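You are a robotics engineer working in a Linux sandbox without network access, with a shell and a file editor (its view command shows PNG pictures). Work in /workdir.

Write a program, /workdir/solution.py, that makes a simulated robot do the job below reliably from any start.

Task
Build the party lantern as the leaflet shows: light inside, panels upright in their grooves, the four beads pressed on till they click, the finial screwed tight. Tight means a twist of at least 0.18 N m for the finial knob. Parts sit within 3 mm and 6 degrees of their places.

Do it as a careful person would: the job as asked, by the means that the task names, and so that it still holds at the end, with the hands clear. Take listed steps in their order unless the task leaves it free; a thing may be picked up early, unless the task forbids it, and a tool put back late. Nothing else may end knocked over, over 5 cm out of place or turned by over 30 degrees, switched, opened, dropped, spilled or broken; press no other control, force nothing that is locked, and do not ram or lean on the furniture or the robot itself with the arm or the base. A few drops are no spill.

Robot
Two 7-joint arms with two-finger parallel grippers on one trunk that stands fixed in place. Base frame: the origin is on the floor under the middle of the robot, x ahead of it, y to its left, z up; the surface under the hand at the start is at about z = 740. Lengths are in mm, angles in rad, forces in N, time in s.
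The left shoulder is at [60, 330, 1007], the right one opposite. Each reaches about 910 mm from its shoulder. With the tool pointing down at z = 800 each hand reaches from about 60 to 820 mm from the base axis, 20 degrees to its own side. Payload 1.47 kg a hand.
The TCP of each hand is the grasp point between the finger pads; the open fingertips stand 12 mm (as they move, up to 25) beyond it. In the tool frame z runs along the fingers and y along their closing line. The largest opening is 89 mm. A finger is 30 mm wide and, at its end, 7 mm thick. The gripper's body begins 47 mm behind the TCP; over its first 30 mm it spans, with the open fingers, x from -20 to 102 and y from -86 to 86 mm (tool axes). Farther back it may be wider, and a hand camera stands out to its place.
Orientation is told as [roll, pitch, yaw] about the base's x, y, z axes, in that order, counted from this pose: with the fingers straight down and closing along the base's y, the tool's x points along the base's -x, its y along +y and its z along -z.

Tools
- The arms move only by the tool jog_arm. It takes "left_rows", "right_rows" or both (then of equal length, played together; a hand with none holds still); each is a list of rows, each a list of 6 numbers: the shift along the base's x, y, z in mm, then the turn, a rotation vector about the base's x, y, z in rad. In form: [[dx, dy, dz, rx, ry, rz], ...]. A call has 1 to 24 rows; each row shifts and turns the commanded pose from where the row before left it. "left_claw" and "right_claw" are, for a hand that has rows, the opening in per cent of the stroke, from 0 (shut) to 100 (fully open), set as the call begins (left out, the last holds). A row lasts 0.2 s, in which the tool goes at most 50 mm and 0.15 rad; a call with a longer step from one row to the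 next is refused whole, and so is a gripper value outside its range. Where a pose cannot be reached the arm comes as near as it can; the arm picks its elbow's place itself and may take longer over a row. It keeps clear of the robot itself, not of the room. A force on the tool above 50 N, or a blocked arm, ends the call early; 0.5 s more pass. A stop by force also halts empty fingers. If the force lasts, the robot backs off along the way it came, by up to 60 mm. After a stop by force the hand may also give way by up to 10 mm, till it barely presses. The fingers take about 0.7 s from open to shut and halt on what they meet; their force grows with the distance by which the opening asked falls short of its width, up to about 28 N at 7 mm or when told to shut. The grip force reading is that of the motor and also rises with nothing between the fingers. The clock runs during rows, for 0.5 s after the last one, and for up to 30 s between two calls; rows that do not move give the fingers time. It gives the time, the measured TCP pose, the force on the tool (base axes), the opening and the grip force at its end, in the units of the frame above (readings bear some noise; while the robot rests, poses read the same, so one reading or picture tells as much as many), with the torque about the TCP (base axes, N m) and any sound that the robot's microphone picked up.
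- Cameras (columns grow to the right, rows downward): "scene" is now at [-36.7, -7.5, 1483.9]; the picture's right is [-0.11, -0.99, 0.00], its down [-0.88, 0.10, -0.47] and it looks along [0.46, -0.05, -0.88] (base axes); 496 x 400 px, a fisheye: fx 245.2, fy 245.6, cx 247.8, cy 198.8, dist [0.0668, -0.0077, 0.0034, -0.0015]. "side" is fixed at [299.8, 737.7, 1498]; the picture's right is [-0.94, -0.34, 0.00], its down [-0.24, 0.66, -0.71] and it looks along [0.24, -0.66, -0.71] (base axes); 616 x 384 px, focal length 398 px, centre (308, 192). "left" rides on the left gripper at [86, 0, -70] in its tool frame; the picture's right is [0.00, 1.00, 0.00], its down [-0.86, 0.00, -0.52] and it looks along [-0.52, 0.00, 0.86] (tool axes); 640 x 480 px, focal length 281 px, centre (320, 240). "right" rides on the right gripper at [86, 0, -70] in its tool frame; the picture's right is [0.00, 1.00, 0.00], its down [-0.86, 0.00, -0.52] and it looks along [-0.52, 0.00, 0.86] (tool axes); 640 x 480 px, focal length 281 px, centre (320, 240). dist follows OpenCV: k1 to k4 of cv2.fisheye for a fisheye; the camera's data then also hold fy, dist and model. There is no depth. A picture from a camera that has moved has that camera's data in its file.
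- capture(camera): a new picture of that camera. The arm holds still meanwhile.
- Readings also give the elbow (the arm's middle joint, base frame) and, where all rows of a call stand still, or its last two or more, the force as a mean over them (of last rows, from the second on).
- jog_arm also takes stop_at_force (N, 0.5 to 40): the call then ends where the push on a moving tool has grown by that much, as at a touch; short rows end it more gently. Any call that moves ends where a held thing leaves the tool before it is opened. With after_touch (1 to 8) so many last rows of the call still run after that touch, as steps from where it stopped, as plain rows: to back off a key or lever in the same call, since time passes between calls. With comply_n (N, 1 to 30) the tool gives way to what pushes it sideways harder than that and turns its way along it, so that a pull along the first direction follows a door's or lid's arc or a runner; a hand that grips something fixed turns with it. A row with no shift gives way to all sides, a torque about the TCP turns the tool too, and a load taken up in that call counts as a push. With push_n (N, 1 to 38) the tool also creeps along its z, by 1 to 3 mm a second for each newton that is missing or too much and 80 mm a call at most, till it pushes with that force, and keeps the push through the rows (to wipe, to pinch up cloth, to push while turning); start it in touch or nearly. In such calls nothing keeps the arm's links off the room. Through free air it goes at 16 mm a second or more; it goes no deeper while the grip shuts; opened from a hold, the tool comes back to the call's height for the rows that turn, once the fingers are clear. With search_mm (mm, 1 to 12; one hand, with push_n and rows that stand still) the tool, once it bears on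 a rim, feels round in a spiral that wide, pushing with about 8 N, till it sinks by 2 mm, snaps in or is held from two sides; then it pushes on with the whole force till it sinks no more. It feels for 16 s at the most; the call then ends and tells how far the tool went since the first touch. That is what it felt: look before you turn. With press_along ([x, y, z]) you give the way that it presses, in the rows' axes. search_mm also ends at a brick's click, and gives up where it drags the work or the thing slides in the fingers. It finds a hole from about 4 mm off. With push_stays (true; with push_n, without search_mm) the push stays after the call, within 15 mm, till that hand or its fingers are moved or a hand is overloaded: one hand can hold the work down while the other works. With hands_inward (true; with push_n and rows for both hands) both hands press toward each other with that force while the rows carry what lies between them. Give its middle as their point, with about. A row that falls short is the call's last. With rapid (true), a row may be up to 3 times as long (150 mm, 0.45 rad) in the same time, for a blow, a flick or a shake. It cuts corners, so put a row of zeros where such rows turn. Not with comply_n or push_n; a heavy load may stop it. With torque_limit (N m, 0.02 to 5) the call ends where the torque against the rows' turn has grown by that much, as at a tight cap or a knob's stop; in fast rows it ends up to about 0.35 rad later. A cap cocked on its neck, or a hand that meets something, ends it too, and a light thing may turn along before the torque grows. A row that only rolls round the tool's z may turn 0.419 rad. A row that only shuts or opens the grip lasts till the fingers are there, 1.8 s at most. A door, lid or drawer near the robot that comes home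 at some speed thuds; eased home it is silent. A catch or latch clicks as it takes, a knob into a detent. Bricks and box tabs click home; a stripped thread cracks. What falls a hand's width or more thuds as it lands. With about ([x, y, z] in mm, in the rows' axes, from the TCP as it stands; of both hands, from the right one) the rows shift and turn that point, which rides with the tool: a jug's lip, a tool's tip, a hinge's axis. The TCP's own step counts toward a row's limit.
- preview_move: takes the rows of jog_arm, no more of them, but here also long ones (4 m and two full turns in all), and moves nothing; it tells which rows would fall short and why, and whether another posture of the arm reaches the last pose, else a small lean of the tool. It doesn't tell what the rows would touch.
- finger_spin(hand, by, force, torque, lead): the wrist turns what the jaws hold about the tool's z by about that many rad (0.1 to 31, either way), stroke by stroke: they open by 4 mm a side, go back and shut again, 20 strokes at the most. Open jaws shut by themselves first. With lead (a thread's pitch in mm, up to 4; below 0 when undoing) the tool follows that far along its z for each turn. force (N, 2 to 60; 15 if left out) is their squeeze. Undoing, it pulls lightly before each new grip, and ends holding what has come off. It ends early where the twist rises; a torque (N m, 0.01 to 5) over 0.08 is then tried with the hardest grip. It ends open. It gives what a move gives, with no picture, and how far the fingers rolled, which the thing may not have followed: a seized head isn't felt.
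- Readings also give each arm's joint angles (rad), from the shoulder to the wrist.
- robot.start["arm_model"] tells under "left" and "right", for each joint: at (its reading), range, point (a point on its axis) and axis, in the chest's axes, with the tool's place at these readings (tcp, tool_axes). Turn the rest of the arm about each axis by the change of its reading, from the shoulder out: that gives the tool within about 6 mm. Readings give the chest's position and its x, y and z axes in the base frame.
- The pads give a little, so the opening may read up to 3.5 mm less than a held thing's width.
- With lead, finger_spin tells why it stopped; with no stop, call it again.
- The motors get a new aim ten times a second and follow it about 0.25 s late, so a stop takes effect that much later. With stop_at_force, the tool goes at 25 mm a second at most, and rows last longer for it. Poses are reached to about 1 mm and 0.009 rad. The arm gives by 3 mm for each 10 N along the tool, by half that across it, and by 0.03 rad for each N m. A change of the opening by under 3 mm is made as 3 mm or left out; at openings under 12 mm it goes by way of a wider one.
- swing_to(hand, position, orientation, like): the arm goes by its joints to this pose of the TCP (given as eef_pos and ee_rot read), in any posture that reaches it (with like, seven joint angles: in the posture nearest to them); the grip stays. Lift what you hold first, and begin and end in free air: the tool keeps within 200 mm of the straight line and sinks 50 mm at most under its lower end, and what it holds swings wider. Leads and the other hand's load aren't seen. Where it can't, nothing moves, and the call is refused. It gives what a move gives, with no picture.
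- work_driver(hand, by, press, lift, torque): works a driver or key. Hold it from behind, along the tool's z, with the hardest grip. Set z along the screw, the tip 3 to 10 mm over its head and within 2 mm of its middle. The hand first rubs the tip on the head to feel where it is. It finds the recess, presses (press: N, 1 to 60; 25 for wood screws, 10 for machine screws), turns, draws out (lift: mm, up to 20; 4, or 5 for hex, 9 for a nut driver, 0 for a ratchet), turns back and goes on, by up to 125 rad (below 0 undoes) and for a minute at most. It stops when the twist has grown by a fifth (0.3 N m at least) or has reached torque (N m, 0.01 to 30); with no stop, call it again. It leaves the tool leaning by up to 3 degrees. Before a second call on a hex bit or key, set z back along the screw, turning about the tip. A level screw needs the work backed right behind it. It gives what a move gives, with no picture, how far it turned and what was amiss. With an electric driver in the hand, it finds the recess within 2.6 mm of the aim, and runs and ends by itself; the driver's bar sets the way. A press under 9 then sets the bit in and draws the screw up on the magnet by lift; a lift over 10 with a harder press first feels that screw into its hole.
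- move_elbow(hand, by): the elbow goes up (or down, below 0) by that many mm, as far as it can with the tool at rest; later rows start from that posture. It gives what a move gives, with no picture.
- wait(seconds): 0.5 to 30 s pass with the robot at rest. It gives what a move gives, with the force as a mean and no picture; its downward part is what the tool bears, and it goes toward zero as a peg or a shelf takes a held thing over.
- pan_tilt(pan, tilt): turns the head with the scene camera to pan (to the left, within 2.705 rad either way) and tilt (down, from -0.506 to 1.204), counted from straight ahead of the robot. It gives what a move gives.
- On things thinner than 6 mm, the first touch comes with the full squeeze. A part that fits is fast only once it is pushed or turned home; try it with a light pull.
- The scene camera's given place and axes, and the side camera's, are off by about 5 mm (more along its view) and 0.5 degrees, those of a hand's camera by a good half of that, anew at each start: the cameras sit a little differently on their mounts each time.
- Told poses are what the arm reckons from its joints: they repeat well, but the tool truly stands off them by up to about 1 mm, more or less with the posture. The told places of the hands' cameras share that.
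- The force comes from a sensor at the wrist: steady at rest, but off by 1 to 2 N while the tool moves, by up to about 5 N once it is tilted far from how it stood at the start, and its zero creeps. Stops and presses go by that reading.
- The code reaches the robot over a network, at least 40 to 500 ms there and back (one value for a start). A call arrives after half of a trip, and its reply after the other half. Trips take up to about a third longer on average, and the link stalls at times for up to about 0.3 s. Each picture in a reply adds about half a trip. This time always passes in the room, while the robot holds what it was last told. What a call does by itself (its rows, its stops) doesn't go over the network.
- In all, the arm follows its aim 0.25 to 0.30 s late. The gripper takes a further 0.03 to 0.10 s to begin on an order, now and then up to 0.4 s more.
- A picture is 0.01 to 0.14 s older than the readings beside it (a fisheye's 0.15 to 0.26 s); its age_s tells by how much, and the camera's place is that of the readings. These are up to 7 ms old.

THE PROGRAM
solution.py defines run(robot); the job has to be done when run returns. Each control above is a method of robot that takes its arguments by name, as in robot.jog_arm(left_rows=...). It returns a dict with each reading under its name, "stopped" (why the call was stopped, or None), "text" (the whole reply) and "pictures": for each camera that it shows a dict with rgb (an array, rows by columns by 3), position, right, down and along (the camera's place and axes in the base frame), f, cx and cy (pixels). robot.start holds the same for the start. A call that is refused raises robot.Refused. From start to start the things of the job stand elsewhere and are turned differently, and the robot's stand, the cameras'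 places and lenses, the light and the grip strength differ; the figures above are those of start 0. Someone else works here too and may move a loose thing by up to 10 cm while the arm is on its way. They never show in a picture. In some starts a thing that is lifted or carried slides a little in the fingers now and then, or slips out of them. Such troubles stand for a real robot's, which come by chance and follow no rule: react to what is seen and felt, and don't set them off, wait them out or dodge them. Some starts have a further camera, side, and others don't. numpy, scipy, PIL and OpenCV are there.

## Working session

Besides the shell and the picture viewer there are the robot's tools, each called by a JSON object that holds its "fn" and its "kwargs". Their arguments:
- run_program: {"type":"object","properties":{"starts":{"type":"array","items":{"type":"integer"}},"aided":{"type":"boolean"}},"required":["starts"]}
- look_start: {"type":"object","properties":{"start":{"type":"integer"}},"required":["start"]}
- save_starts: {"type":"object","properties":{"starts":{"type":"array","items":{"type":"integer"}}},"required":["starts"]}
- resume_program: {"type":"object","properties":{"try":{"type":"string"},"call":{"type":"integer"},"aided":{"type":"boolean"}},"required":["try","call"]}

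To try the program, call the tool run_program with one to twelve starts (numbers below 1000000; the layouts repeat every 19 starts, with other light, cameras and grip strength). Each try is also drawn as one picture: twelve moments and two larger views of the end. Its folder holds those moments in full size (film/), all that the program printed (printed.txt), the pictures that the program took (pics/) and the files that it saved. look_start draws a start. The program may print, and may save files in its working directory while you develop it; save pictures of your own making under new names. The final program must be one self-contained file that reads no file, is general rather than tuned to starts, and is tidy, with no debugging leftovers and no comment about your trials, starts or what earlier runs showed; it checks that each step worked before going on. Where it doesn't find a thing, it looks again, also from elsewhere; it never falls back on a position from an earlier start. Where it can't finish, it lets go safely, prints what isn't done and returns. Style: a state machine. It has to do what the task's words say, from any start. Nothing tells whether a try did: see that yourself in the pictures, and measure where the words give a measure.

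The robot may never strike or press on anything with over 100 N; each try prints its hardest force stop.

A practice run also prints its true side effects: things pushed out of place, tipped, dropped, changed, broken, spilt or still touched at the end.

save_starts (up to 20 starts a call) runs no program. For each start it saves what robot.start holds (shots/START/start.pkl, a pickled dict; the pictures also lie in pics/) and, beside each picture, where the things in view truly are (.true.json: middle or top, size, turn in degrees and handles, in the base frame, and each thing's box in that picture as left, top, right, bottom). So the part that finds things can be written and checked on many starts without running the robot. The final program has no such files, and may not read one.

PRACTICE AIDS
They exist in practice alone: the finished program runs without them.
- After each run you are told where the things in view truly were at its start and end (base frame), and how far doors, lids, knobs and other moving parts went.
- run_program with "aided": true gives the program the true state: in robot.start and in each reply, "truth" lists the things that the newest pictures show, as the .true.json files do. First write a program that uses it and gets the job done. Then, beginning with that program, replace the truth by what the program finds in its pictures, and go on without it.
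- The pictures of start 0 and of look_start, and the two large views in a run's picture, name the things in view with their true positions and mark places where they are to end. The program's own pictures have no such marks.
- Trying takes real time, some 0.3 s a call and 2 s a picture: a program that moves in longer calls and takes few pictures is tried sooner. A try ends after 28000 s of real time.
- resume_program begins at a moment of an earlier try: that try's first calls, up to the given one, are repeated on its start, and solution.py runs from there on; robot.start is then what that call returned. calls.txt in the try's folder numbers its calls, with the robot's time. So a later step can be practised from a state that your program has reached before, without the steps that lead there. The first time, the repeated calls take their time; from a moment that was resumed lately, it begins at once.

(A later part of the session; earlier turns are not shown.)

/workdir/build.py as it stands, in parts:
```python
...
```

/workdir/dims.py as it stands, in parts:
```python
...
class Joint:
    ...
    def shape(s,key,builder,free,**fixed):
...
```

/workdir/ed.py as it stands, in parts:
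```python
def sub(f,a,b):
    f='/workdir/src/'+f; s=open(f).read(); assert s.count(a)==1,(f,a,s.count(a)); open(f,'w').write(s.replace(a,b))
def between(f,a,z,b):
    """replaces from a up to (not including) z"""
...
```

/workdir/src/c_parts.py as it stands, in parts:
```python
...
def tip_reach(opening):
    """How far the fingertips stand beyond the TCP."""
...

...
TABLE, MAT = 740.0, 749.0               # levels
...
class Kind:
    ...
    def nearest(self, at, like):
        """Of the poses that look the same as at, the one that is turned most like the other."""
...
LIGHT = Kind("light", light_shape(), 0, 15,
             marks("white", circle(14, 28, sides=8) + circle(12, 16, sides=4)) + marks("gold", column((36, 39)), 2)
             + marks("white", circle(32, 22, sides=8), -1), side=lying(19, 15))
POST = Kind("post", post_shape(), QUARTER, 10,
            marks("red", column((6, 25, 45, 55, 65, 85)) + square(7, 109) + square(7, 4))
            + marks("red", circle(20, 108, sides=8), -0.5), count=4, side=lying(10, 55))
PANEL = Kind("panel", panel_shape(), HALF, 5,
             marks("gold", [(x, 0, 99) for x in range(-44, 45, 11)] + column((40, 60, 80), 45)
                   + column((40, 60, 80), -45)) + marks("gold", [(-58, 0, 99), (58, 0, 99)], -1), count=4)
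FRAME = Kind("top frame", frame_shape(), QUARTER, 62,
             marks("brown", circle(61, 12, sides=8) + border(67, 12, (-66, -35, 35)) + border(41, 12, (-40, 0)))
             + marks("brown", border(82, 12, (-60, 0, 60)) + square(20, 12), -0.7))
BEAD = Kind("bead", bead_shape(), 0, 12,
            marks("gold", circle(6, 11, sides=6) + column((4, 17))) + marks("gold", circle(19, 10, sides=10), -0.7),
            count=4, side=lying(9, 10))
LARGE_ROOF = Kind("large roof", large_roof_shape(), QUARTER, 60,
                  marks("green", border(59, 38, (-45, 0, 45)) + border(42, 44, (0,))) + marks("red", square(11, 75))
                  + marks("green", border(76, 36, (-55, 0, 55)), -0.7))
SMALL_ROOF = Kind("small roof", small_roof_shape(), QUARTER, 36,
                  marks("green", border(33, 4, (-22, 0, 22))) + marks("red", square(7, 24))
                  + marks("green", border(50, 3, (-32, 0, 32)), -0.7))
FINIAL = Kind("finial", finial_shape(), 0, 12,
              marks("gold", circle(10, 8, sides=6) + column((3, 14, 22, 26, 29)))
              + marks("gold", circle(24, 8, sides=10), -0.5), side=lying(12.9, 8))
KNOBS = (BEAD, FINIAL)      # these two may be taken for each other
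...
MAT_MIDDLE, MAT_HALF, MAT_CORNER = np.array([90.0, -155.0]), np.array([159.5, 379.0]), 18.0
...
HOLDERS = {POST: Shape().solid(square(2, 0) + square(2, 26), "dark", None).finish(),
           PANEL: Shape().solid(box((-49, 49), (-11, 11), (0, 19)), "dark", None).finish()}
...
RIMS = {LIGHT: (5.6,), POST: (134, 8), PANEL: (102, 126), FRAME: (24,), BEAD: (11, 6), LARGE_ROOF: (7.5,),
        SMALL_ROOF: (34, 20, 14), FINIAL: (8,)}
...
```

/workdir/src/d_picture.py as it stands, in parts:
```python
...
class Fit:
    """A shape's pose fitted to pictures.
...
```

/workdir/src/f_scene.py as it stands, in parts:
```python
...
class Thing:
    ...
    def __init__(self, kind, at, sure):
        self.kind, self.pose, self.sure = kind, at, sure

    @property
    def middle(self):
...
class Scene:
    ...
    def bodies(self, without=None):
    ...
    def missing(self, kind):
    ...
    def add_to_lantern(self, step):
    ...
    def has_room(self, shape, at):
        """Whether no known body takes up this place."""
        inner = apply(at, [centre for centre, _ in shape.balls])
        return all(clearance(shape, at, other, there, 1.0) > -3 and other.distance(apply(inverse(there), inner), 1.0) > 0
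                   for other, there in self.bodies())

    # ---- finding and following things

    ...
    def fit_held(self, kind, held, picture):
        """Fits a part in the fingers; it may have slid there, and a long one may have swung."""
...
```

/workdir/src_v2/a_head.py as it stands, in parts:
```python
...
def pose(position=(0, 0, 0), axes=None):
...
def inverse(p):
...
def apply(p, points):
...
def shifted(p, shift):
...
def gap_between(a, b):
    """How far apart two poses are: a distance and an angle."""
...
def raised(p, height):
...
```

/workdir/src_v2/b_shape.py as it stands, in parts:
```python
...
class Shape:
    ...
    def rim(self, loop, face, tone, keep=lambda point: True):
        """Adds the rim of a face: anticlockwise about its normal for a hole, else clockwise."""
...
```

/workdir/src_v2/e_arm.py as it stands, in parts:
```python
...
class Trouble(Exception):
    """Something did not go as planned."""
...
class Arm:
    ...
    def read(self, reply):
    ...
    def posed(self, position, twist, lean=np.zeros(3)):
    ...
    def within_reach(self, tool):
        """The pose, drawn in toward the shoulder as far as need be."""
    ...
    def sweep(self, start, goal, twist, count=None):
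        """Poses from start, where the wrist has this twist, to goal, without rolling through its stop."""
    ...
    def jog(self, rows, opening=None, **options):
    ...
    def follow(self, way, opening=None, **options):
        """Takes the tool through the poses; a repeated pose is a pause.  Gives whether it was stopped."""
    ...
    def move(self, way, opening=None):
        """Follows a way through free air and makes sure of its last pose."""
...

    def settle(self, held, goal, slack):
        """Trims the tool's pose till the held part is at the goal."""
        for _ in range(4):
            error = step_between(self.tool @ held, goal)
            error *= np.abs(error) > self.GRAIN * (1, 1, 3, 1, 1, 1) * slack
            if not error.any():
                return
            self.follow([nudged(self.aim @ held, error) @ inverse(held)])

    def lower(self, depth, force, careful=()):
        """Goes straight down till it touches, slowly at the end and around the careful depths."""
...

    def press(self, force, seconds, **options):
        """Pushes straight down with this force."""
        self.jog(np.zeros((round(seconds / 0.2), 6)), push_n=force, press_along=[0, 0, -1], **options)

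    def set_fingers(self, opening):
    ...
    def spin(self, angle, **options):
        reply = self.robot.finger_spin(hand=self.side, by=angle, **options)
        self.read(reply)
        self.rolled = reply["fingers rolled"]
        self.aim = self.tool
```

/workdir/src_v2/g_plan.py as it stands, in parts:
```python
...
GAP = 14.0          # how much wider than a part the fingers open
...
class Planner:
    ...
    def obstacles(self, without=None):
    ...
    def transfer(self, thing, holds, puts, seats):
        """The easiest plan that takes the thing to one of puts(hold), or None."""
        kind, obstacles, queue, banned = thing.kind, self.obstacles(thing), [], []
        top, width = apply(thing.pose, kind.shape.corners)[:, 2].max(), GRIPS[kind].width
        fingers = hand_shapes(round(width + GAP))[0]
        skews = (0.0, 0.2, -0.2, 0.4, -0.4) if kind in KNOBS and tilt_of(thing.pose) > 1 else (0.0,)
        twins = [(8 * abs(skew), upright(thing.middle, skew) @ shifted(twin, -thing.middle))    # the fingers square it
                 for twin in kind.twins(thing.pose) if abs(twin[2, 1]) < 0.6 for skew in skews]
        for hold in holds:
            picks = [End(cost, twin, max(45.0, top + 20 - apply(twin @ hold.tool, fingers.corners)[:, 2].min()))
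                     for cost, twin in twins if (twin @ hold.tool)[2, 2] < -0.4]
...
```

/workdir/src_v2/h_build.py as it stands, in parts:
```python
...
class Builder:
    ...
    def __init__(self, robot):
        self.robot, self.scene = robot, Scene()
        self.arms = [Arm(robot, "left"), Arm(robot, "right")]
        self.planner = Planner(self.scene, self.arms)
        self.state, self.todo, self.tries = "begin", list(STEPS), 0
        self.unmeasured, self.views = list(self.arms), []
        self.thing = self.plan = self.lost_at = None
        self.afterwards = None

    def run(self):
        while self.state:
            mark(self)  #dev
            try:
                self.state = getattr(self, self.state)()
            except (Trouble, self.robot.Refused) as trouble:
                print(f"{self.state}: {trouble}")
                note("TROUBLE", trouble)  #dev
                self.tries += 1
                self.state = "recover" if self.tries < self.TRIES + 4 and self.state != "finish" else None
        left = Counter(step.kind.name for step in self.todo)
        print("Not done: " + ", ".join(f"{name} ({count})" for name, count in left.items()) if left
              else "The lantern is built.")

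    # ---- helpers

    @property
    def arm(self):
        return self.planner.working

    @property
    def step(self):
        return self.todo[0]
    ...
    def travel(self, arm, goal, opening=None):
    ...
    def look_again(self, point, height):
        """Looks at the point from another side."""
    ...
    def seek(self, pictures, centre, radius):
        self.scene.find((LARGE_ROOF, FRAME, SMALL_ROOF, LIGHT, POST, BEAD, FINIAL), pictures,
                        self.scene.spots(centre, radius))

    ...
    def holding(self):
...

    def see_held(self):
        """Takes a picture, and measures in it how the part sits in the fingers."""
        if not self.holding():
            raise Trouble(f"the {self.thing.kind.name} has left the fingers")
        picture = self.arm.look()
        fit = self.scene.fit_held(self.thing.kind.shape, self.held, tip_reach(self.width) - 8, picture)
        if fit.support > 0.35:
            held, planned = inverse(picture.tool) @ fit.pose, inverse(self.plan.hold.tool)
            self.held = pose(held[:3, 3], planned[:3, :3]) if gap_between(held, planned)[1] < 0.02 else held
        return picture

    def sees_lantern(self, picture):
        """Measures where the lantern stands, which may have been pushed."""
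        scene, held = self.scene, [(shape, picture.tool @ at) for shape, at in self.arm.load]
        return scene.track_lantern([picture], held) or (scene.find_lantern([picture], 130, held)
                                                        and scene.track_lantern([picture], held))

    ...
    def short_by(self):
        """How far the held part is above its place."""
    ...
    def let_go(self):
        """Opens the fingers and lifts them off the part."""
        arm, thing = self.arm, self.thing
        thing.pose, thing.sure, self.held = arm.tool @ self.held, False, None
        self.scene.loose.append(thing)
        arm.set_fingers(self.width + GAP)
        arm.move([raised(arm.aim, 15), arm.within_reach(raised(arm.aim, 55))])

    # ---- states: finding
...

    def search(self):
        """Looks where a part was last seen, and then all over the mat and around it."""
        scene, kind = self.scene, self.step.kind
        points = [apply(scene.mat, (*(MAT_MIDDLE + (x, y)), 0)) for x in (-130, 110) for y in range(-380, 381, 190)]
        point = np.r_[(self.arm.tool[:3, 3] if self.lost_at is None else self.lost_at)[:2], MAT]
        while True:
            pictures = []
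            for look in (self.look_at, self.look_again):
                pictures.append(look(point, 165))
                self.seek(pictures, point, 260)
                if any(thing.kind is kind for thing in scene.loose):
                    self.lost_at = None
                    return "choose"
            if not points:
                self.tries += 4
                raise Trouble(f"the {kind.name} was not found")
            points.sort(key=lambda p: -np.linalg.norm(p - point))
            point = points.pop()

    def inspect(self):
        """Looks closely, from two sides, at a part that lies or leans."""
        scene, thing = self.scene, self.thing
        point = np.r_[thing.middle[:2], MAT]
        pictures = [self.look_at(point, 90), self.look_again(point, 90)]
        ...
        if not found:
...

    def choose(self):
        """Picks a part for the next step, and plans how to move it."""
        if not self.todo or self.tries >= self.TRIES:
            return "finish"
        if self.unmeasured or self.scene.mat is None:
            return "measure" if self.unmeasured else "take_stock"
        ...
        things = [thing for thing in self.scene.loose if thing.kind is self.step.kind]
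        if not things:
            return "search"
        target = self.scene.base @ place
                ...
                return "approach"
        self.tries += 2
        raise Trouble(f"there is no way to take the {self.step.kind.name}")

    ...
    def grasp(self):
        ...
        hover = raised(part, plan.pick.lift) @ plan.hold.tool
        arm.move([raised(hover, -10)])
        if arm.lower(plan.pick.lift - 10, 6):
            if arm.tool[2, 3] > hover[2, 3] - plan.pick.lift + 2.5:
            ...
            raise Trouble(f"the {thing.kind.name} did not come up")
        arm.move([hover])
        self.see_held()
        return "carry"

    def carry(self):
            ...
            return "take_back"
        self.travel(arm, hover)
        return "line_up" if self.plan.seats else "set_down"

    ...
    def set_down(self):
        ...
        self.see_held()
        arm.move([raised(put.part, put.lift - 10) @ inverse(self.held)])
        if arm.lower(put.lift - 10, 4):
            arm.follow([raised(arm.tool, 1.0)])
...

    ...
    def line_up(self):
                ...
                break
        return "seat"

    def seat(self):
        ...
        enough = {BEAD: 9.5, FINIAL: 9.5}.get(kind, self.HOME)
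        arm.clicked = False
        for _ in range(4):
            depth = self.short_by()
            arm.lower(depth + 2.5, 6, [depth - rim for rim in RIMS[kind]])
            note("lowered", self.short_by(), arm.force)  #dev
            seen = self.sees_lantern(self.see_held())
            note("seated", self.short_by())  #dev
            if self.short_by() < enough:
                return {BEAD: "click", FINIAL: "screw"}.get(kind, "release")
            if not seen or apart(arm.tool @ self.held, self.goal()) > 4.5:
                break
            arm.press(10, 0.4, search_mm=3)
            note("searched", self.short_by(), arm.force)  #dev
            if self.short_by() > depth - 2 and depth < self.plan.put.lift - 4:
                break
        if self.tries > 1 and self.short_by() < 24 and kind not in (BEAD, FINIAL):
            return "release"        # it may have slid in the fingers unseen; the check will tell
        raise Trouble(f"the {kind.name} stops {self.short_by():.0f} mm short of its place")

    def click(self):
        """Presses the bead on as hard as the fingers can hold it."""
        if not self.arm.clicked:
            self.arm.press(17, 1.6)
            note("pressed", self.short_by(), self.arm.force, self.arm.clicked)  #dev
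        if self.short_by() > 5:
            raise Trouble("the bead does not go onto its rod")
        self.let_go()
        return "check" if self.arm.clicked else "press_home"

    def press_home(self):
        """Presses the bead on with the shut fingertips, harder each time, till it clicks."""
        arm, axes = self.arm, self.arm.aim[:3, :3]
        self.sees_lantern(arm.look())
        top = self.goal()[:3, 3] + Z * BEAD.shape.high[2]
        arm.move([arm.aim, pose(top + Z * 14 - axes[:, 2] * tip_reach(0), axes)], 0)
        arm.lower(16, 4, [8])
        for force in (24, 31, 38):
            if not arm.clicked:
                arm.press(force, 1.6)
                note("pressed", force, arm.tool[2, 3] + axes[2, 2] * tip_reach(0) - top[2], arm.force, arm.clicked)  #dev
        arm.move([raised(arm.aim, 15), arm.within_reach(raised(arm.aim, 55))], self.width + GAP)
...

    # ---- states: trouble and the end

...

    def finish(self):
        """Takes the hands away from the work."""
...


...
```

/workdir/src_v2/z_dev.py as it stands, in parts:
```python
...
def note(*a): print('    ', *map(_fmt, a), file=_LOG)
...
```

```bash
cd /workdir && cat > /tmp/e.py <<'E'
import sys; sys.path.insert(0,'/workdir')
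from ed import *
H='h_build.py'
sub('e_arm.py','''        self.rolled = reply["fingers rolled"]
''','')
sub('e_arm.py','''        reply = self.robot.finger_spin(hand=self.side, by=angle, **options)
        self.read(reply)
''','''        self.read(self.robot.finger_spin(hand=self.side, by=angle, **options))
''')
sub('e_arm.py','''    def press(self,''','''    def creep(self, depth, force):
        """Goes straight down till it touches, so slowly that it hardly presses harder than that."""
        return self.follow([raised(self.aim, -d) for d in np.arange(1, max(depth, 1) + 1)], stop_at_force=force)

    def press(self,''')
sub('f_scene.py','''        self.kind, self.pose, self.sure = kind, at, sure
''','''        self.kind, self.pose, self.sure = kind, at, sure
        self.failed = []        # the arms and tool poses with which it could not be taken
''')
sub('f_scene.py','''for other, there in self.bodies())

    # ---- finding''','''for other, there in self.bodies() if other not in HOLDERS.values())

    # ---- finding''')
sub('g_plan.py','kind, obstacles, queue, banned = thing.kind, self.obstacles(thing), [], []','kind, obstacles, queue, banned = thing.kind, self.obstacles(thing), [], list(thing.failed)')
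sub(H,'''        self.afterwards = None

    def run(self):''','''        self.afterwards, self.doubts = None, []

    def run(self):''')
between(H,'''                self.state = "recover" if''','    # ---- helpers','''                ending = {"give_up": "finish", "finish": None}
                self.state = ending.get(self.state, "recover" if self.tries < self.TRIES + 4 else "give_up")
        left = [f"{name} ({count})" for name, count in Counter(step.kind.name for step in self.todo).items()]
        print("Not done: " + ", ".join(left + self.doubts) if left + self.doubts else "The lantern is built.")

''')
sub(H,'(LARGE_ROOF, FRAME, SMALL_ROOF, LIGHT, POST, BEAD, FINIAL), pictures','(LARGE_ROOF, FRAME, SMALL_ROOF, LIGHT, POST, PANEL, BEAD, FINIAL), pictures')
between(H,'''        fit = self.scene.fit_held(''','''    def sees_lantern''','''        fit = self.scene.fit_held(self.thing.kind, self.held, picture)
        if fit.support > 0.35:
            held, planned = inverse(picture.tool) @ fit.pose, inverse(self.plan.hold.tool)
            if fit.level_support < 0.3:
                held[[0, 2], 3] = self.held[[0, 2], 3]
            self.held = pose(held[:3, 3], planned[:3, :3]) if gap_between(held, planned)[1] < 0.02 else held
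        return picture

''')
sub(H,'''        if not self.holding():
            raise Trouble(f"the {self.thing.kind.name} has left the fingers")
        picture = self.arm.look()''','''        self.expect_held()
        picture = self.arm.look()''')
sub(H,'''    def see_held(self):''','''    def expect_held(self):
        if not self.holding():
            raise Trouble(f"the {self.thing.kind.name} has left the fingers")

    def see_held(self):''')
sub(H,'''        arm.set_fingers(self.width + GAP)
        arm.move([raised(arm.aim, 15), arm.within_reach(raised(arm.aim, 55))])
''','''        arm.set_fingers(self.width + GAP)
        arm.rise()
''')
sub('e_arm.py','''    def settle(self''','''    def rise(self, opening=None):
        """Lifts the hand off the work."""
        goal = self.within_reach(raised(self.aim, 55))
        self.follow([raised(self.aim, 15), goal], opening)
        if gap_between(self.tool, goal)[0] > 4:         # a push leaves the aim deeper than the tool
            self.follow([goal])

    def settle(self''')
between(H,'    def search(self):','    def inspect(self):','''    def search(self):
        """Looks where a part was last seen and, if there is no other of its kind, all over the mat and around it."""
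        scene, kind = self.scene, self.step.kind
        points = [apply(scene.mat, (*(MAT_MIDDLE + (x, y)), 0)) for x in (-130, 110) for y in range(-380, 381, 190)]
        point = np.r_[(self.arm.tool[:3, 3] if self.lost_at is None else self.lost_at)[:2], MAT]
        self.lost_at = None
        while True:
            pictures = []
            for look in (self.look_at, self.look_again):
                if scene.missing(kind):
                    pictures.append(look(point, 165))
                    self.seek(pictures, point, 260)
            if any(thing.kind is kind for thing in scene.loose):
                return "choose"
            if not points:
                self.tries += 4
                raise Trouble(f"the {kind.name} was not found")
            points.sort(key=lambda p: -np.linalg.norm(p - point))
            point = points.pop()

''')
sub(H,'''        if not self.todo or self.tries >= self.TRIES:
            return "finish"
''','''        if not self.todo or self.tries >= self.TRIES:
            return "finish"
''')
sub(H,'''        if not things:
            return "search"''','''        if not things or self.lost_at is not None:
            return "search"''')
sub(H,'''        self.tries += 2
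        raise Trouble(f"there is no way''','''        if any(thing.failed for thing in things):
            for thing in things:
                thing.failed.clear()
            return "choose"
        self.tries += 2
        raise Trouble(f"there is no way''')
sub(H,'''        arm.move([raised(hover, -10)])
        if arm.lower(plan.pick.lift - 10, 6):''','''        thing.failed.append((arm, plan.pick.part @ plan.hold.tool))
        arm.move([hover])
        if arm.lower(plan.pick.lift, 6):''')
sub(H,'''        arm.move([hover])
        self.see_held()
        return "carry"''','''        arm.move([hover])
        thing.failed.clear()
        self.see_held()
        return "carry"''')
sub(H,'''        self.travel(arm, hover)
        return "line_up"''','''        self.travel(arm, arm.within_reach(raised(hover, 16)))
        if arm.follow([hover], stop_at_force=6):        # the part may have slid down on the way
            arm.follow([raised(arm.aim, 5)])
        return "line_up"''')
sub(H,'''        arm.move([raised(put.part, put.lift - 10) @ inverse(self.held)])
        if arm.lower(put.lift - 10, 4):''','''        arm.move([raised(put.part, put.lift) @ inverse(self.held)])
        if arm.lower(put.lift, 4):''')
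between(H,'''                break
        return "seat"''','    # ---- states: trouble','''                break
        arm.clicked = False
        return "enter" if self.thing.kind is PANEL else "seat"

    def enter(self):
        """Tries a panel's corners on their grooves with a light touch, since a hard one would swing it."""
        arm, last = self.arm, np.zeros(2)
        for shift in np.array([(0, 0), (1.3, 0), (-1.3, 0), (0, 0.9), (0, -0.9), (2.4, 0), (-2.4, 0)]):
            if shift.any():
                above = raised(arm.aim, 4)
                arm.follow([above, above, shifted(above, self.goal()[:3, :2] @ (shift - last))])
            for _ in range(2):
                stopped = arm.creep(self.short_by() - RIMS[PANEL][0] + 7, 3)
                note("crept", shift, self.short_by(), arm.force, arm.torque)  #dev
                self.expect_held()
                if not stopped:
                    return "seat"
            last = shift
        raise Trouble("the panel does not find its grooves")

    def seat(self):
        """Lowers the part till it is home, feeling for the way in where it stays on a rim."""
        arm, kind = self.arm, self.thing.kind
        for _ in range(8):
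            depth = self.short_by()
            arm.lower(depth + 2.5, 6, [depth - rim for rim in RIMS[kind]])
            note("lowered", self.short_by(), arm.force)  #dev
            self.expect_held()
            if self.short_by() < (9.5 if kind in KNOBS else self.HOME):
                return {BEAD: "click", FINIAL: "screw"}.get(kind, "release")
            if self.short_by() > depth - 2:
                depth = self.short_by()
                arm.press(10, 0.4, search_mm=3)
                note("searched", self.short_by(), arm.force)  #dev
                if self.short_by() > max(depth - 2, 9.5 if kind in KNOBS else self.HOME):
                    break
        if self.tries > 1 and self.short_by() < 20 and kind not in KNOBS:
            return "release"        # it may have slid in the fingers unseen; the check will tell
        raise Trouble(f"the {kind.name} stops {self.short_by():.0f} mm short of its place")

    def click(self):
        """Presses the bead on as hard as the fingers can hold it."""
        arm = self.arm
        if not arm.clicked:
            arm.press(17, 1.6, comply_n=2)
            note("pressed", self.short_by(), arm.force, arm.clicked)  #dev
        if self.short_by() > 6 and not arm.clicked:
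            raise Trouble("the bead does not go onto its rod")
        self.let_go()
        return "check" if arm.clicked else "press_home"

    def press_home(self):
        """Presses the bead on with the shut fingertips, harder each time, till it clicks."""
        arm, axes = self.arm, self.arm.aim[:3, :3]
        self.sees_lantern(arm.look())
        top = self.goal()[:3, 3] + Z * BEAD.shape.high[2]
        arm.move([arm.aim, pose(top + Z * 20 - axes[:, 2] * tip_reach(0), axes)], 0)
        if not arm.lower(24, 4, [12]):
            arm.rise(self.width + GAP)
            return "check"
        for force in (24, 31, 38):
            if not arm.clicked:
                arm.press(force, 1.6, comply_n=2)
                note("pressed", force, arm.tool[2, 3] + axes[2, 2] * tip_reach(0) - top[2], arm.force, arm.clicked)  #dev
        for _ in range(5):
            if not arm.clicked and 30 < np.linalg.norm(arm.force) < 46.5:
                arm.jog([np.r_[-Z, 0, 0, 0], np.zeros(6), np.zeros(6)])
                note("pressed more", arm.force, arm.clicked)  #dev
        arm.follow([raised(arm.aim, 20)])
        arm.rise(self.width + GAP)
        self.tries += 3
        return "check" if arm.clicked or self.tries >= self.TRIES - 3 else "press_home"

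    def screw(self):
        """Runs the finial down its thread till it bears."""
        arm, lowest = self.arm, (self.goal() @ inverse(self.held))[2, 3] - 1
        for _ in range(4):
            arm.spin(31, force=20, torque=0.08, lead=1.25)
            note("spun", self.short_by(), arm.force)  #dev
            stopped = arm.stopped
            if arm.tool[2, 3] < lowest:
                arm.move([raised(arm.aim, lowest + 2 - arm.tool[2, 3])])
            if stopped:
                break
        return "tighten"

    def tighten(self):
        """Turns the finial with the hardest grip till the twist is reached, pressing so that the lantern stays put."""
        arm = self.arm
        for _ in range(4):
            if arm.twist < -1.8:
                arm.move(arm.sweep(arm.aim, arm.posed(arm.aim[:3, 3], -0.5), arm.twist))
            arm.set_fingers(0)
            self.expect_held()
            arm.jog([np.r_[0, 0, 0, -0.018 * Z]] * 24, torque_limit=self.TWIST, push_n=4, press_along=[0, 0, -1])
            if "torque" in str(arm.stopped):
                return "release"
            arm.set_fingers(self.width + GAP)
        self.tries += 3
        return "screw" if self.tries < self.TRIES else "give_up"

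    def release(self):
        self.let_go()
        return "check"

    def check(self):
        """Looks whether the part sits in its place, from two sides if in doubt; else it is taken up again."""
        scene, thing, kind, fit = self.scene, self.thing, self.thing.kind, None
        clicked = kind is BEAD and self.plan.arm.clicked
        for look in (self.arm.look, lambda: self.look_again(self.goal()[:3, 3] + Z * kind.shape.high[2], 90)):
            picture = look()
            if not self.sees_lantern(picture):
                continue
            place = kind.nearest(scene.base @ self.step.place, thing.pose)
            fit = max((Fit(kind.shape, raised(place, height), [picture], [0.5, 0.5, 3, 0.01, 0.01, 0.02],
                           scene.bodies(thing)) for height in (0, *RIMS[kind])), key=lambda fit: fit.support)
            note("checked", inverse(place) @ fit.pose, fit.support, fit.count)  #dev
            distance, angle = gap_between(place, fit.pose)
            seen = fit.support > (0.5 if kind is FINIAL else 0.66)
            if clicked or (seen and distance < self.HOME + 0.5 and angle < 0.07):
                self.doubts += ["a bead has not clicked"] * (kind is BEAD and not clicked)
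                scene.loose.remove(thing)
                scene.add_to_lantern(self.todo.pop(0))
                self.tries, self.thing = 0, None
                return "choose"
        self.tries += 1
        if fit is None and self.tries < self.TRIES:
            self.afterwards = "check"
            return "relocate"
        if fit and seen:
            if kind is FINIAL:
                return "finish"     # it hangs on its thread, and lifting it would lift the roofs
            thing.pose, thing.sure = fit.pose, True
        print(f"check: the {kind.name} is not in its place")
        return "choose"

''')
sub(H,'''    def finish(self):''','''    def give_up(self):
        """Sets down what is still held, right where it is."""
        if self.held is not None:
            self.planner.working = arm = self.plan.arm
            if self.holding():
                arm.lower(arm.tool[2, 3] - MAT, 4)
            self.let_go()
        return "finish"

    def finish(self):''')
sub(H,'''            return "finish"
        if self.unmeasured''','''            return "give_up"
        if self.unmeasured''')
E
python3 /tmp/e.py; cat t_run.py; python3 build.py && python3 t_run.py | tail
```

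```text
"""dry run up to the first call"""
import runpy,pickle,os
os.makedirs('/tmp/dry',exist_ok=True); os.chdir('/tmp/dry')
m=runpy.run_path('/workdir/solution.py')
class R:
    class Refused(Exception): pass
    start=pickle.load(open('/workdir/shots/4/start.pkl','rb'))
    def __getattr__(s,n):
        def f(**k): print('CALL',n,str(k)[:200]); raise SystemExit
        return f
m['run'](R()); print(open('log.txt').read())
2103 lines
CALL jog_arm {'right_rows': [[0.0, 0.0, 30.873760965927204, 0.0, 0.0, 0.0], [0.0, 0.0, 30.873760965927204, 0.0, 0.0, 0.0], [0.0, 0.0, 0.0, 0.0, 0.0, 0.0], [-10.89723726064642, -28.485210257191127, 0.0, 8.509086806
stopped for development
== begin call 0 clock 0 real 0 cpu 1 light 17 tries 0
     find lantern (487.8,3.2,747.9 y28.0 t0.3) 0.90 (487.8,3.3,747.9 y28.0 t0.3) 0.89 (487.8,3.3,747.9 y28.0 t0.3) 0.90 (487.8,3.2,747.9 y28.0 t0.3) 0.90
== measure call 0 clock 0 real 1 cpu 2 light 17 tries 0
```

```bash
cd /workdir && ls && wc -l src/*.py && python3 build.py && python3 t_run.py | tail -5; ls runs | tail -8
```

```text
build.py
cal1.py
cal2.py
cal3.py
cal9.pkl
colstat.py
dims.py
ed.py
ex1.py
ex2.py
ex3.py
ex4.py
ex5.py
explore_base.py
fit1.py
fit2.py
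lg.py
lib.py
mk_ex.py
mont.py
mounts.pkl
ortho.py
parts_fit.py
pics
runs
shots
show.py
solution.py
src
src_old
src_v2
start0
t1.py
t10.py
t11.py
t12.py
t13.py
t14.py
t2.py
t3.py
t4.py
t5.py
t6.py
t7.py
t8.py
t9.py
t_cal.py
t_plan.py
t_run.py
tt.py
v
z.py
zz.py
   110 src/a_head.py
   132 src/b_shape.py
   277 src/c_parts.py
   334 src/d_picture.py
   213 src/e_arm.py
   236 src/f_scene.py
   218 src/g_plan.py
   505 src/h_build.py
    74 src/z_dev.py
  2099 total
2103 lines
stopped for development
== begin call 0 clock 0 real 0 cpu 1 light 17 tries 0
     find lantern (487.8,3.2,747.9 y28.0 t0.3) 0.90 (487.8,3.3,747.9 y28.0 t0.3) 0.89 (487.8,3.3,747.9 y28.0 t0.3) 0.90 (487.8,3.2,747.9 y28.0 t0.3) 0.90
== measure call 0 clock 0 real 1 cpu 2 light 17 tries 0

011_start16
011_start17
011_start18
011_start5
011_start7
011_start8
012_start7
013_start0
```

```bash
cd /workdir && cat src/a_head.py src/e_arm.py
```

```text
"""Builds the party lantern in the order of its leaflet.

The hand cameras find the parts: colour marks give a rough pose, and a fit of the part's
edges gives the exact one.  A state machine (Builder) then takes each part through
choose, approach, grasp, carry, seat, fasten, release and check.

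Lengths are in mm and angles in rad.  A pose is a 4x4 matrix; a part's own frame has
its origin in the middle of its foot and z along its axis.
"""
import functools
import heapq
import math
from collections import Counter, namedtuple

import cv2
import numpy as np
from scipy.spatial import ConvexHull
from scipy.spatial.transform import Rotation

# ------------------------------------------------------------------ poses

X, Y, Z = np.eye(3)
DOWN = np.diag([-1.0, 1.0, -1.0])       # the tool's axes with the fingers straight down
QUARTER, HALF, FULL = math.pi / 2, math.pi, 2 * math.pi


def unit(v):
    return np.asarray(v, float) / (np.linalg.norm(v) + 1e-12)


def turn(vector):
    return cv2.Rodrigues(np.asarray(vector, float))[0]


def turn_of(matrix):
    return Rotation.from_matrix(matrix).as_rotvec()


def pose(position=(0, 0, 0), axes=None):
    result = np.eye(4)
    result[:3, 3] = position
    if axes is not None:
        result[:3, :3] = axes
    return result


def inverse(p):
    return pose(-p[:3, :3].T @ p[:3, 3], p[:3, :3].T)


def apply(p, points):
    return np.asarray(points, float) @ p[:3, :3].T + p[:3, 3]


def shifted(p, shift):
    return pose(p[:3, 3] + shift, p[:3, :3])


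def nudged(p, step, axes=np.eye(3)):
    """The pose shifted by step[:3] and turned about its origin by step[3:6], both in axes."""
    return pose(p[:3, 3] + axes @ step[:3], turn(axes @ step[3:6]) @ p[:3, :3])


def step_between(a, b):
    """The shift and the turn, in the base's axes, that take the pose a to b."""
    return np.r_[b[:3, 3] - a[:3, 3], turn_of(b[:3, :3] @ a[:3, :3].T)]


def gap_between(a, b):
    """How far apart two poses are: a distance and an angle."""
    step = step_between(a, b)
    return np.linalg.norm(step[:3]), np.linalg.norm(step[3:])


def raised(p, height):
    return shifted(p, Z * height)


def upright(position, yaw=0.0):
    return pose(position, turn(Z * yaw))


def yaw_of(p):
    return np.arctan2(p[..., 1, 0] - p[..., 0, 1], p[..., 0, 0] + p[..., 1, 1])


def tilt_of(p):
    return math.acos(np.clip(p[2, 2], -1, 1))


def rotation_onto(a, b):
    """The least turn that takes the direction a to b."""
    return unit(np.cross(a, b)) * math.acos(np.clip(unit(a) @ unit(b), -1, 1))


def wrap(angle, period=FULL):
    return (angle + period / 2) % period - period / 2


def heading(angle):
    return np.array([math.cos(angle), math.sin(angle), 0.0])


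def apart(a, b):
    """The level distance of two poses."""
    return float(np.linalg.norm(a[:2, 3] - b[:2, 3]))


def ramp(value, zero, one):
    return np.clip((value - zero) / (one - zero), 0, 1)


# ------------------------------------------------------------------ the arms

class Trouble(Exception):
    """Something did not go as planned."""


def camera_of(shot):
    left, _, right = np.linalg.svd(np.c_[shot["right"], shot["down"], shot["along"]])
    return pose(shot["position"], left @ right)


def lean_of(tool):
    """The turn that takes straight down to the tool's z."""
    return rotation_onto(-Z, tool[:3, 2])


class Arm:
    """One arm with its gripper and camera.  tool is the measured pose and aim the commanded one."""

    WRIST, OFFSET, UPPER, LOWER = 247.0, 76.0, 298.0, 351.0     # lengths of its links
    FOLDED, SPAN = 145.0, 644.0                                 # from the shoulder to the forearm's end
    EASY = (0.05, -0.72, -0.44, 2.23, -0.28, 1.58)              # its joints when parked, but for the last
    PACE, SPIN = 45.0, 0.14                                     # the longest row
    GRAIN = np.array([0.55] * 3 + [0.006] * 3)                  # how nearly a pose can be reached

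    def __init__(self, robot, side):
        self.robot, self.side, self.sign = robot, side, 1 if side == "left" else -1
        self.shoulder = np.array([60.0, 330.0 * self.sign, 1007.0])
        self.load, self.clicked = [], False     # load: the held shape, with its pose in the tool's frame
        self.mount = MOUNT
        told = camera_of(robot.start["pictures"][side]) @ inverse(MOUNT)
        self.offset = told[:3, 3] - robot.start[f"{side}_eef_pos"]      # from the readings to the camera's places
        self.read(robot.start)
        self.aim = self.tool

    def read(self, reply):
        axes = Rotation.from_euler("xyz", reply[f"{self.side}_ee_rot"]).as_matrix() @ DOWN
        self.tool = pose(reply[f"{self.side}_eef_pos"] + self.offset, axes)
        self.opening = float(reply[f"{self.side}_opening"])
        self.force = np.array(reply[f"{self.side}_wrist_force"], float)
        self.torque = np.array(reply[f"{self.side}_ft_torque"], float)
        first, *_, last = self.sign * np.array(reply[f"{self.side}_joint angles"])
        self.twist = last + wrap(self.twist_of(self.tool) - last)
        self.wound = abs(first + self.bearing(self.tool)) > 1.6     # the shoulder creeps round from move to move
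        self.stopped, self.text = reply.get("stopped"), reply.get("text", "")
        self.listen(reply)

    def listen(self, reply):
        self.clicked |= any(sound in str(reply.get("heard")) for sound in ("snap", "click"))

    def picture(self, shot):
        return Picture(shot, camera_of(shot) @ inverse(MOUNT), self.mount, self.opening)

    def look(self):
        reply = self.robot.capture(camera=self.side)
        picture = self.picture(reply["pictures"][self.side])
        self.listen(reply)
        self.offset = self.offset + 0.2 * np.clip(picture.tool[:3, 3] - self.tool[:3, 3], -0.5, 0.5)
        self.tool = picture.tool
        return picture

    # ---- what the arm can reach

    def pivot(self, tool):
        """Where the forearm ends, counted from the shoulder."""
        axis = tool[:3, 2]
        wrist = tool[:3, 3] - self.WRIST * axis - self.shoulder
        return wrist - self.OFFSET * unit(wrist - (wrist @ axis) * axis)

    def span(self, tool):
        return float(np.linalg.norm(self.pivot(tool)))

    def forearm(self, tool):
        """The forearm's pose, with the elbow up."""
        pivot = self.pivot(tool)
        span = np.linalg.norm(pivot)
        bend = math.acos(np.clip((span ** 2 + self.LOWER ** 2 - self.UPPER ** 2) / (2 * span * self.LOWER), -1, 1))
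        along = turn(unit(np.cross(-pivot, Z)) * bend) @ -pivot
        return pose(self.shoulder + pivot, turn(rotation_onto(Z, along)))

    def bearing(self, tool):
        x, y, _ = tool[:3, 3] - self.WRIST * tool[:3, 2] - self.shoulder
        return math.atan2(y, x)

    def twist_of(self, tool):
        """The roll of the wrist, 0 with the camera away from the shoulder; it ends short of a half turn."""
        return wrap(yaw_of(tool[:3, :3] @ DOWN) - self.bearing(tool) - HALF)

    def posed(self, position, twist, lean=np.zeros(3)):
        yaw = twist + HALF + self.bearing(pose(position, turn(lean) @ DOWN))
        return pose(position, turn(lean) @ turn(Z * yaw) @ DOWN)

    def parking(self):
        """A pose out of the way."""
        return self.posed(np.array([300.0, 500.0 * self.sign, 1090.0]), np.clip(self.twist, -2, 2))

    def within_reach(self, tool):
        """The pose, drawn in toward the shoulder as far as need be."""
        for _ in range(100):
            if self.span(tool) <= self.SPAN:
                break
            tool = shifted(tool, -4 * heading(self.bearing(tool)))
        return tool

    def strain(self, tool):
        """How awkward a pose is; infinite if it is out of reach."""
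        span, twist = self.span(tool), self.twist_of(tool)
        if not self.FOLDED < span <= self.SPAN:
            return math.inf
        return float(2 * ramp(span, 590, self.SPAN) ** 2 + 2 * ramp(span, 220, 100) + 4 * ramp(abs(twist), 2.0, 3.0)
                     + 0.15 * abs(twist - self.twist) + 3 * np.linalg.norm(lean_of(tool))
                     + 8 * ramp(-self.sign * tool[1, 3], 80, 480))

    def sweep(self, start, goal, twist, count=None):
        """Poses from start, where the wrist has this twist, to goal, without rolling through its stop."""
        first = np.r_[start[:3, 3], twist + wrap(self.twist_of(start) - twist), lean_of(start)]
        change = np.r_[goal[:3, 3], self.twist_of(goal), lean_of(goal)] - first
        if count is None:
            roll = change[3] + wrap(self.bearing(goal) - self.bearing(start))
            angle = np.linalg.norm(np.r_[roll, change[4:]])
            count = math.ceil(max(np.linalg.norm(change[:3]) / self.PACE, angle / self.SPIN, 0.9) * 1.1)
        return [self.posed(v[:3], v[3], v[4:]) for v in first + np.arange(1, count + 1)[:, None] / count * change]

    def can_follow(self, way):
        rows = [step_between(a, b).tolist() for a, b in zip([self.aim, *way], way)]
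        return "fall short" not in self.robot.preview_move(**{f"{self.side}_rows": rows})["text"]

    # ---- moving

    def jog(self, rows, opening=None, **options):
        if opening is not None:
            options[f"{self.side}_claw"] = min(100.0, 100.0 * opening / STROKE)
        self.read(self.robot.jog_arm(**{f"{self.side}_rows": [list(map(float, row)) for row in rows]}, **options))
        for row in rows:
            self.aim = nudged(self.aim, row)
        off = step_between(self.aim, self.tool)
        self.aim = nudged(self.aim, off * (np.abs(off) > 3 * self.GRAIN))
        if self.stopped or "push_n" in options:
            self.aim = self.tool

    def follow(self, way, opening=None, **options):
        """Takes the tool through the poses; a repeated pose is a pause.  Gives whether it was stopped."""
        rows = []
        for a, b in zip([self.aim, *way], way):
            step = step_between(a, b)
            count = math.ceil(max(np.linalg.norm(step[:3]) / 49, np.linalg.norm(step[3:]) / 0.148, 0.9))
            rows += [step / count] * count
        for first in range(0, len(rows), 24):
            self.jog(rows[first:first + 24], opening, **options)
            if self.stopped:
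                return True
        return False

    def move(self, way, opening=None):
        """Follows a way through free air and makes sure of its last pose."""
        for part in (way, way[-1:]):
            if self.follow(part, opening):
                raise Trouble(f"the {self.side} arm was stopped: {self.stopped}")
            distance, angle = gap_between(self.tool, way[-1])
            if distance < 2.5 and angle < 0.02:
                return
        if distance > 6 or angle > 0.06:
            raise Trouble(f"the {self.side} arm fell short of its pose")

    def swing_to_parking(self):
        """Goes to the parking pose by the joints, which undoes what they have crept."""
        goal = self.parking()
        self.read(self.robot.swing_to(hand=self.side, position=goal[:3, 3].tolist(),
                                      orientation=[0.0, 0.0, float(yaw_of(goal[:3, :3] @ DOWN))],
                                      like=[*self.EASY, float(self.sign * self.twist_of(goal) + 0.33)]))
        self.aim = self.tool

    def rise(self, opening=None):
        """Lifts the hand off the work."""
        goal = self.within_reach(raised(self.aim, 55))
        self.follow([raised(self.aim, 15), goal], opening)
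        if gap_between(self.tool, goal)[0] > 4:         # a push leaves the aim deeper than the tool
            self.follow([goal])

    def settle(self, held, goal, slack):
        """Trims the tool's pose till the held part is at the goal."""
        for _ in range(4):
            error = step_between(self.tool @ held, goal)
            error *= np.abs(error) > self.GRAIN * (1, 1, 3, 1, 1, 1) * slack
            if not error.any():
                return
            self.follow([nudged(self.aim @ held, error) @ inverse(held)])

    def lower(self, depth, force, careful=()):
        """Goes straight down till it touches, slowly at the end and around the careful depths."""
        depths, done = [], 0.0
        while done < depth:
            ahead = min(d - done for d in (*careful, depth) if d + 4 > done)
            done = min(depth, done + np.clip(ahead - 6, 2, 40))
            depths.append(done)
        return self.follow([raised(self.aim, -d) for d in depths], stop_at_force=force)

    def creep(self, depth, force):
        """Goes straight down till it touches, so slowly that it hardly presses harder than that."""
        return self.follow([raised(self.aim, -d) for d in np.arange(1, max(depth, 1) + 1)], stop_at_force=force)

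    def press(self, force, seconds, **options):
        """Pushes straight down with this force."""
        self.jog(np.zeros((round(seconds / 0.2), 6)), push_n=force, press_along=[0, 0, -1], **options)

    def set_fingers(self, opening):
        self.jog(np.zeros((1, 6)), opening)

    def spin(self, angle, **options):
        self.read(self.robot.finger_spin(hand=self.side, by=angle, **options))
        self.aim = self.tool
```

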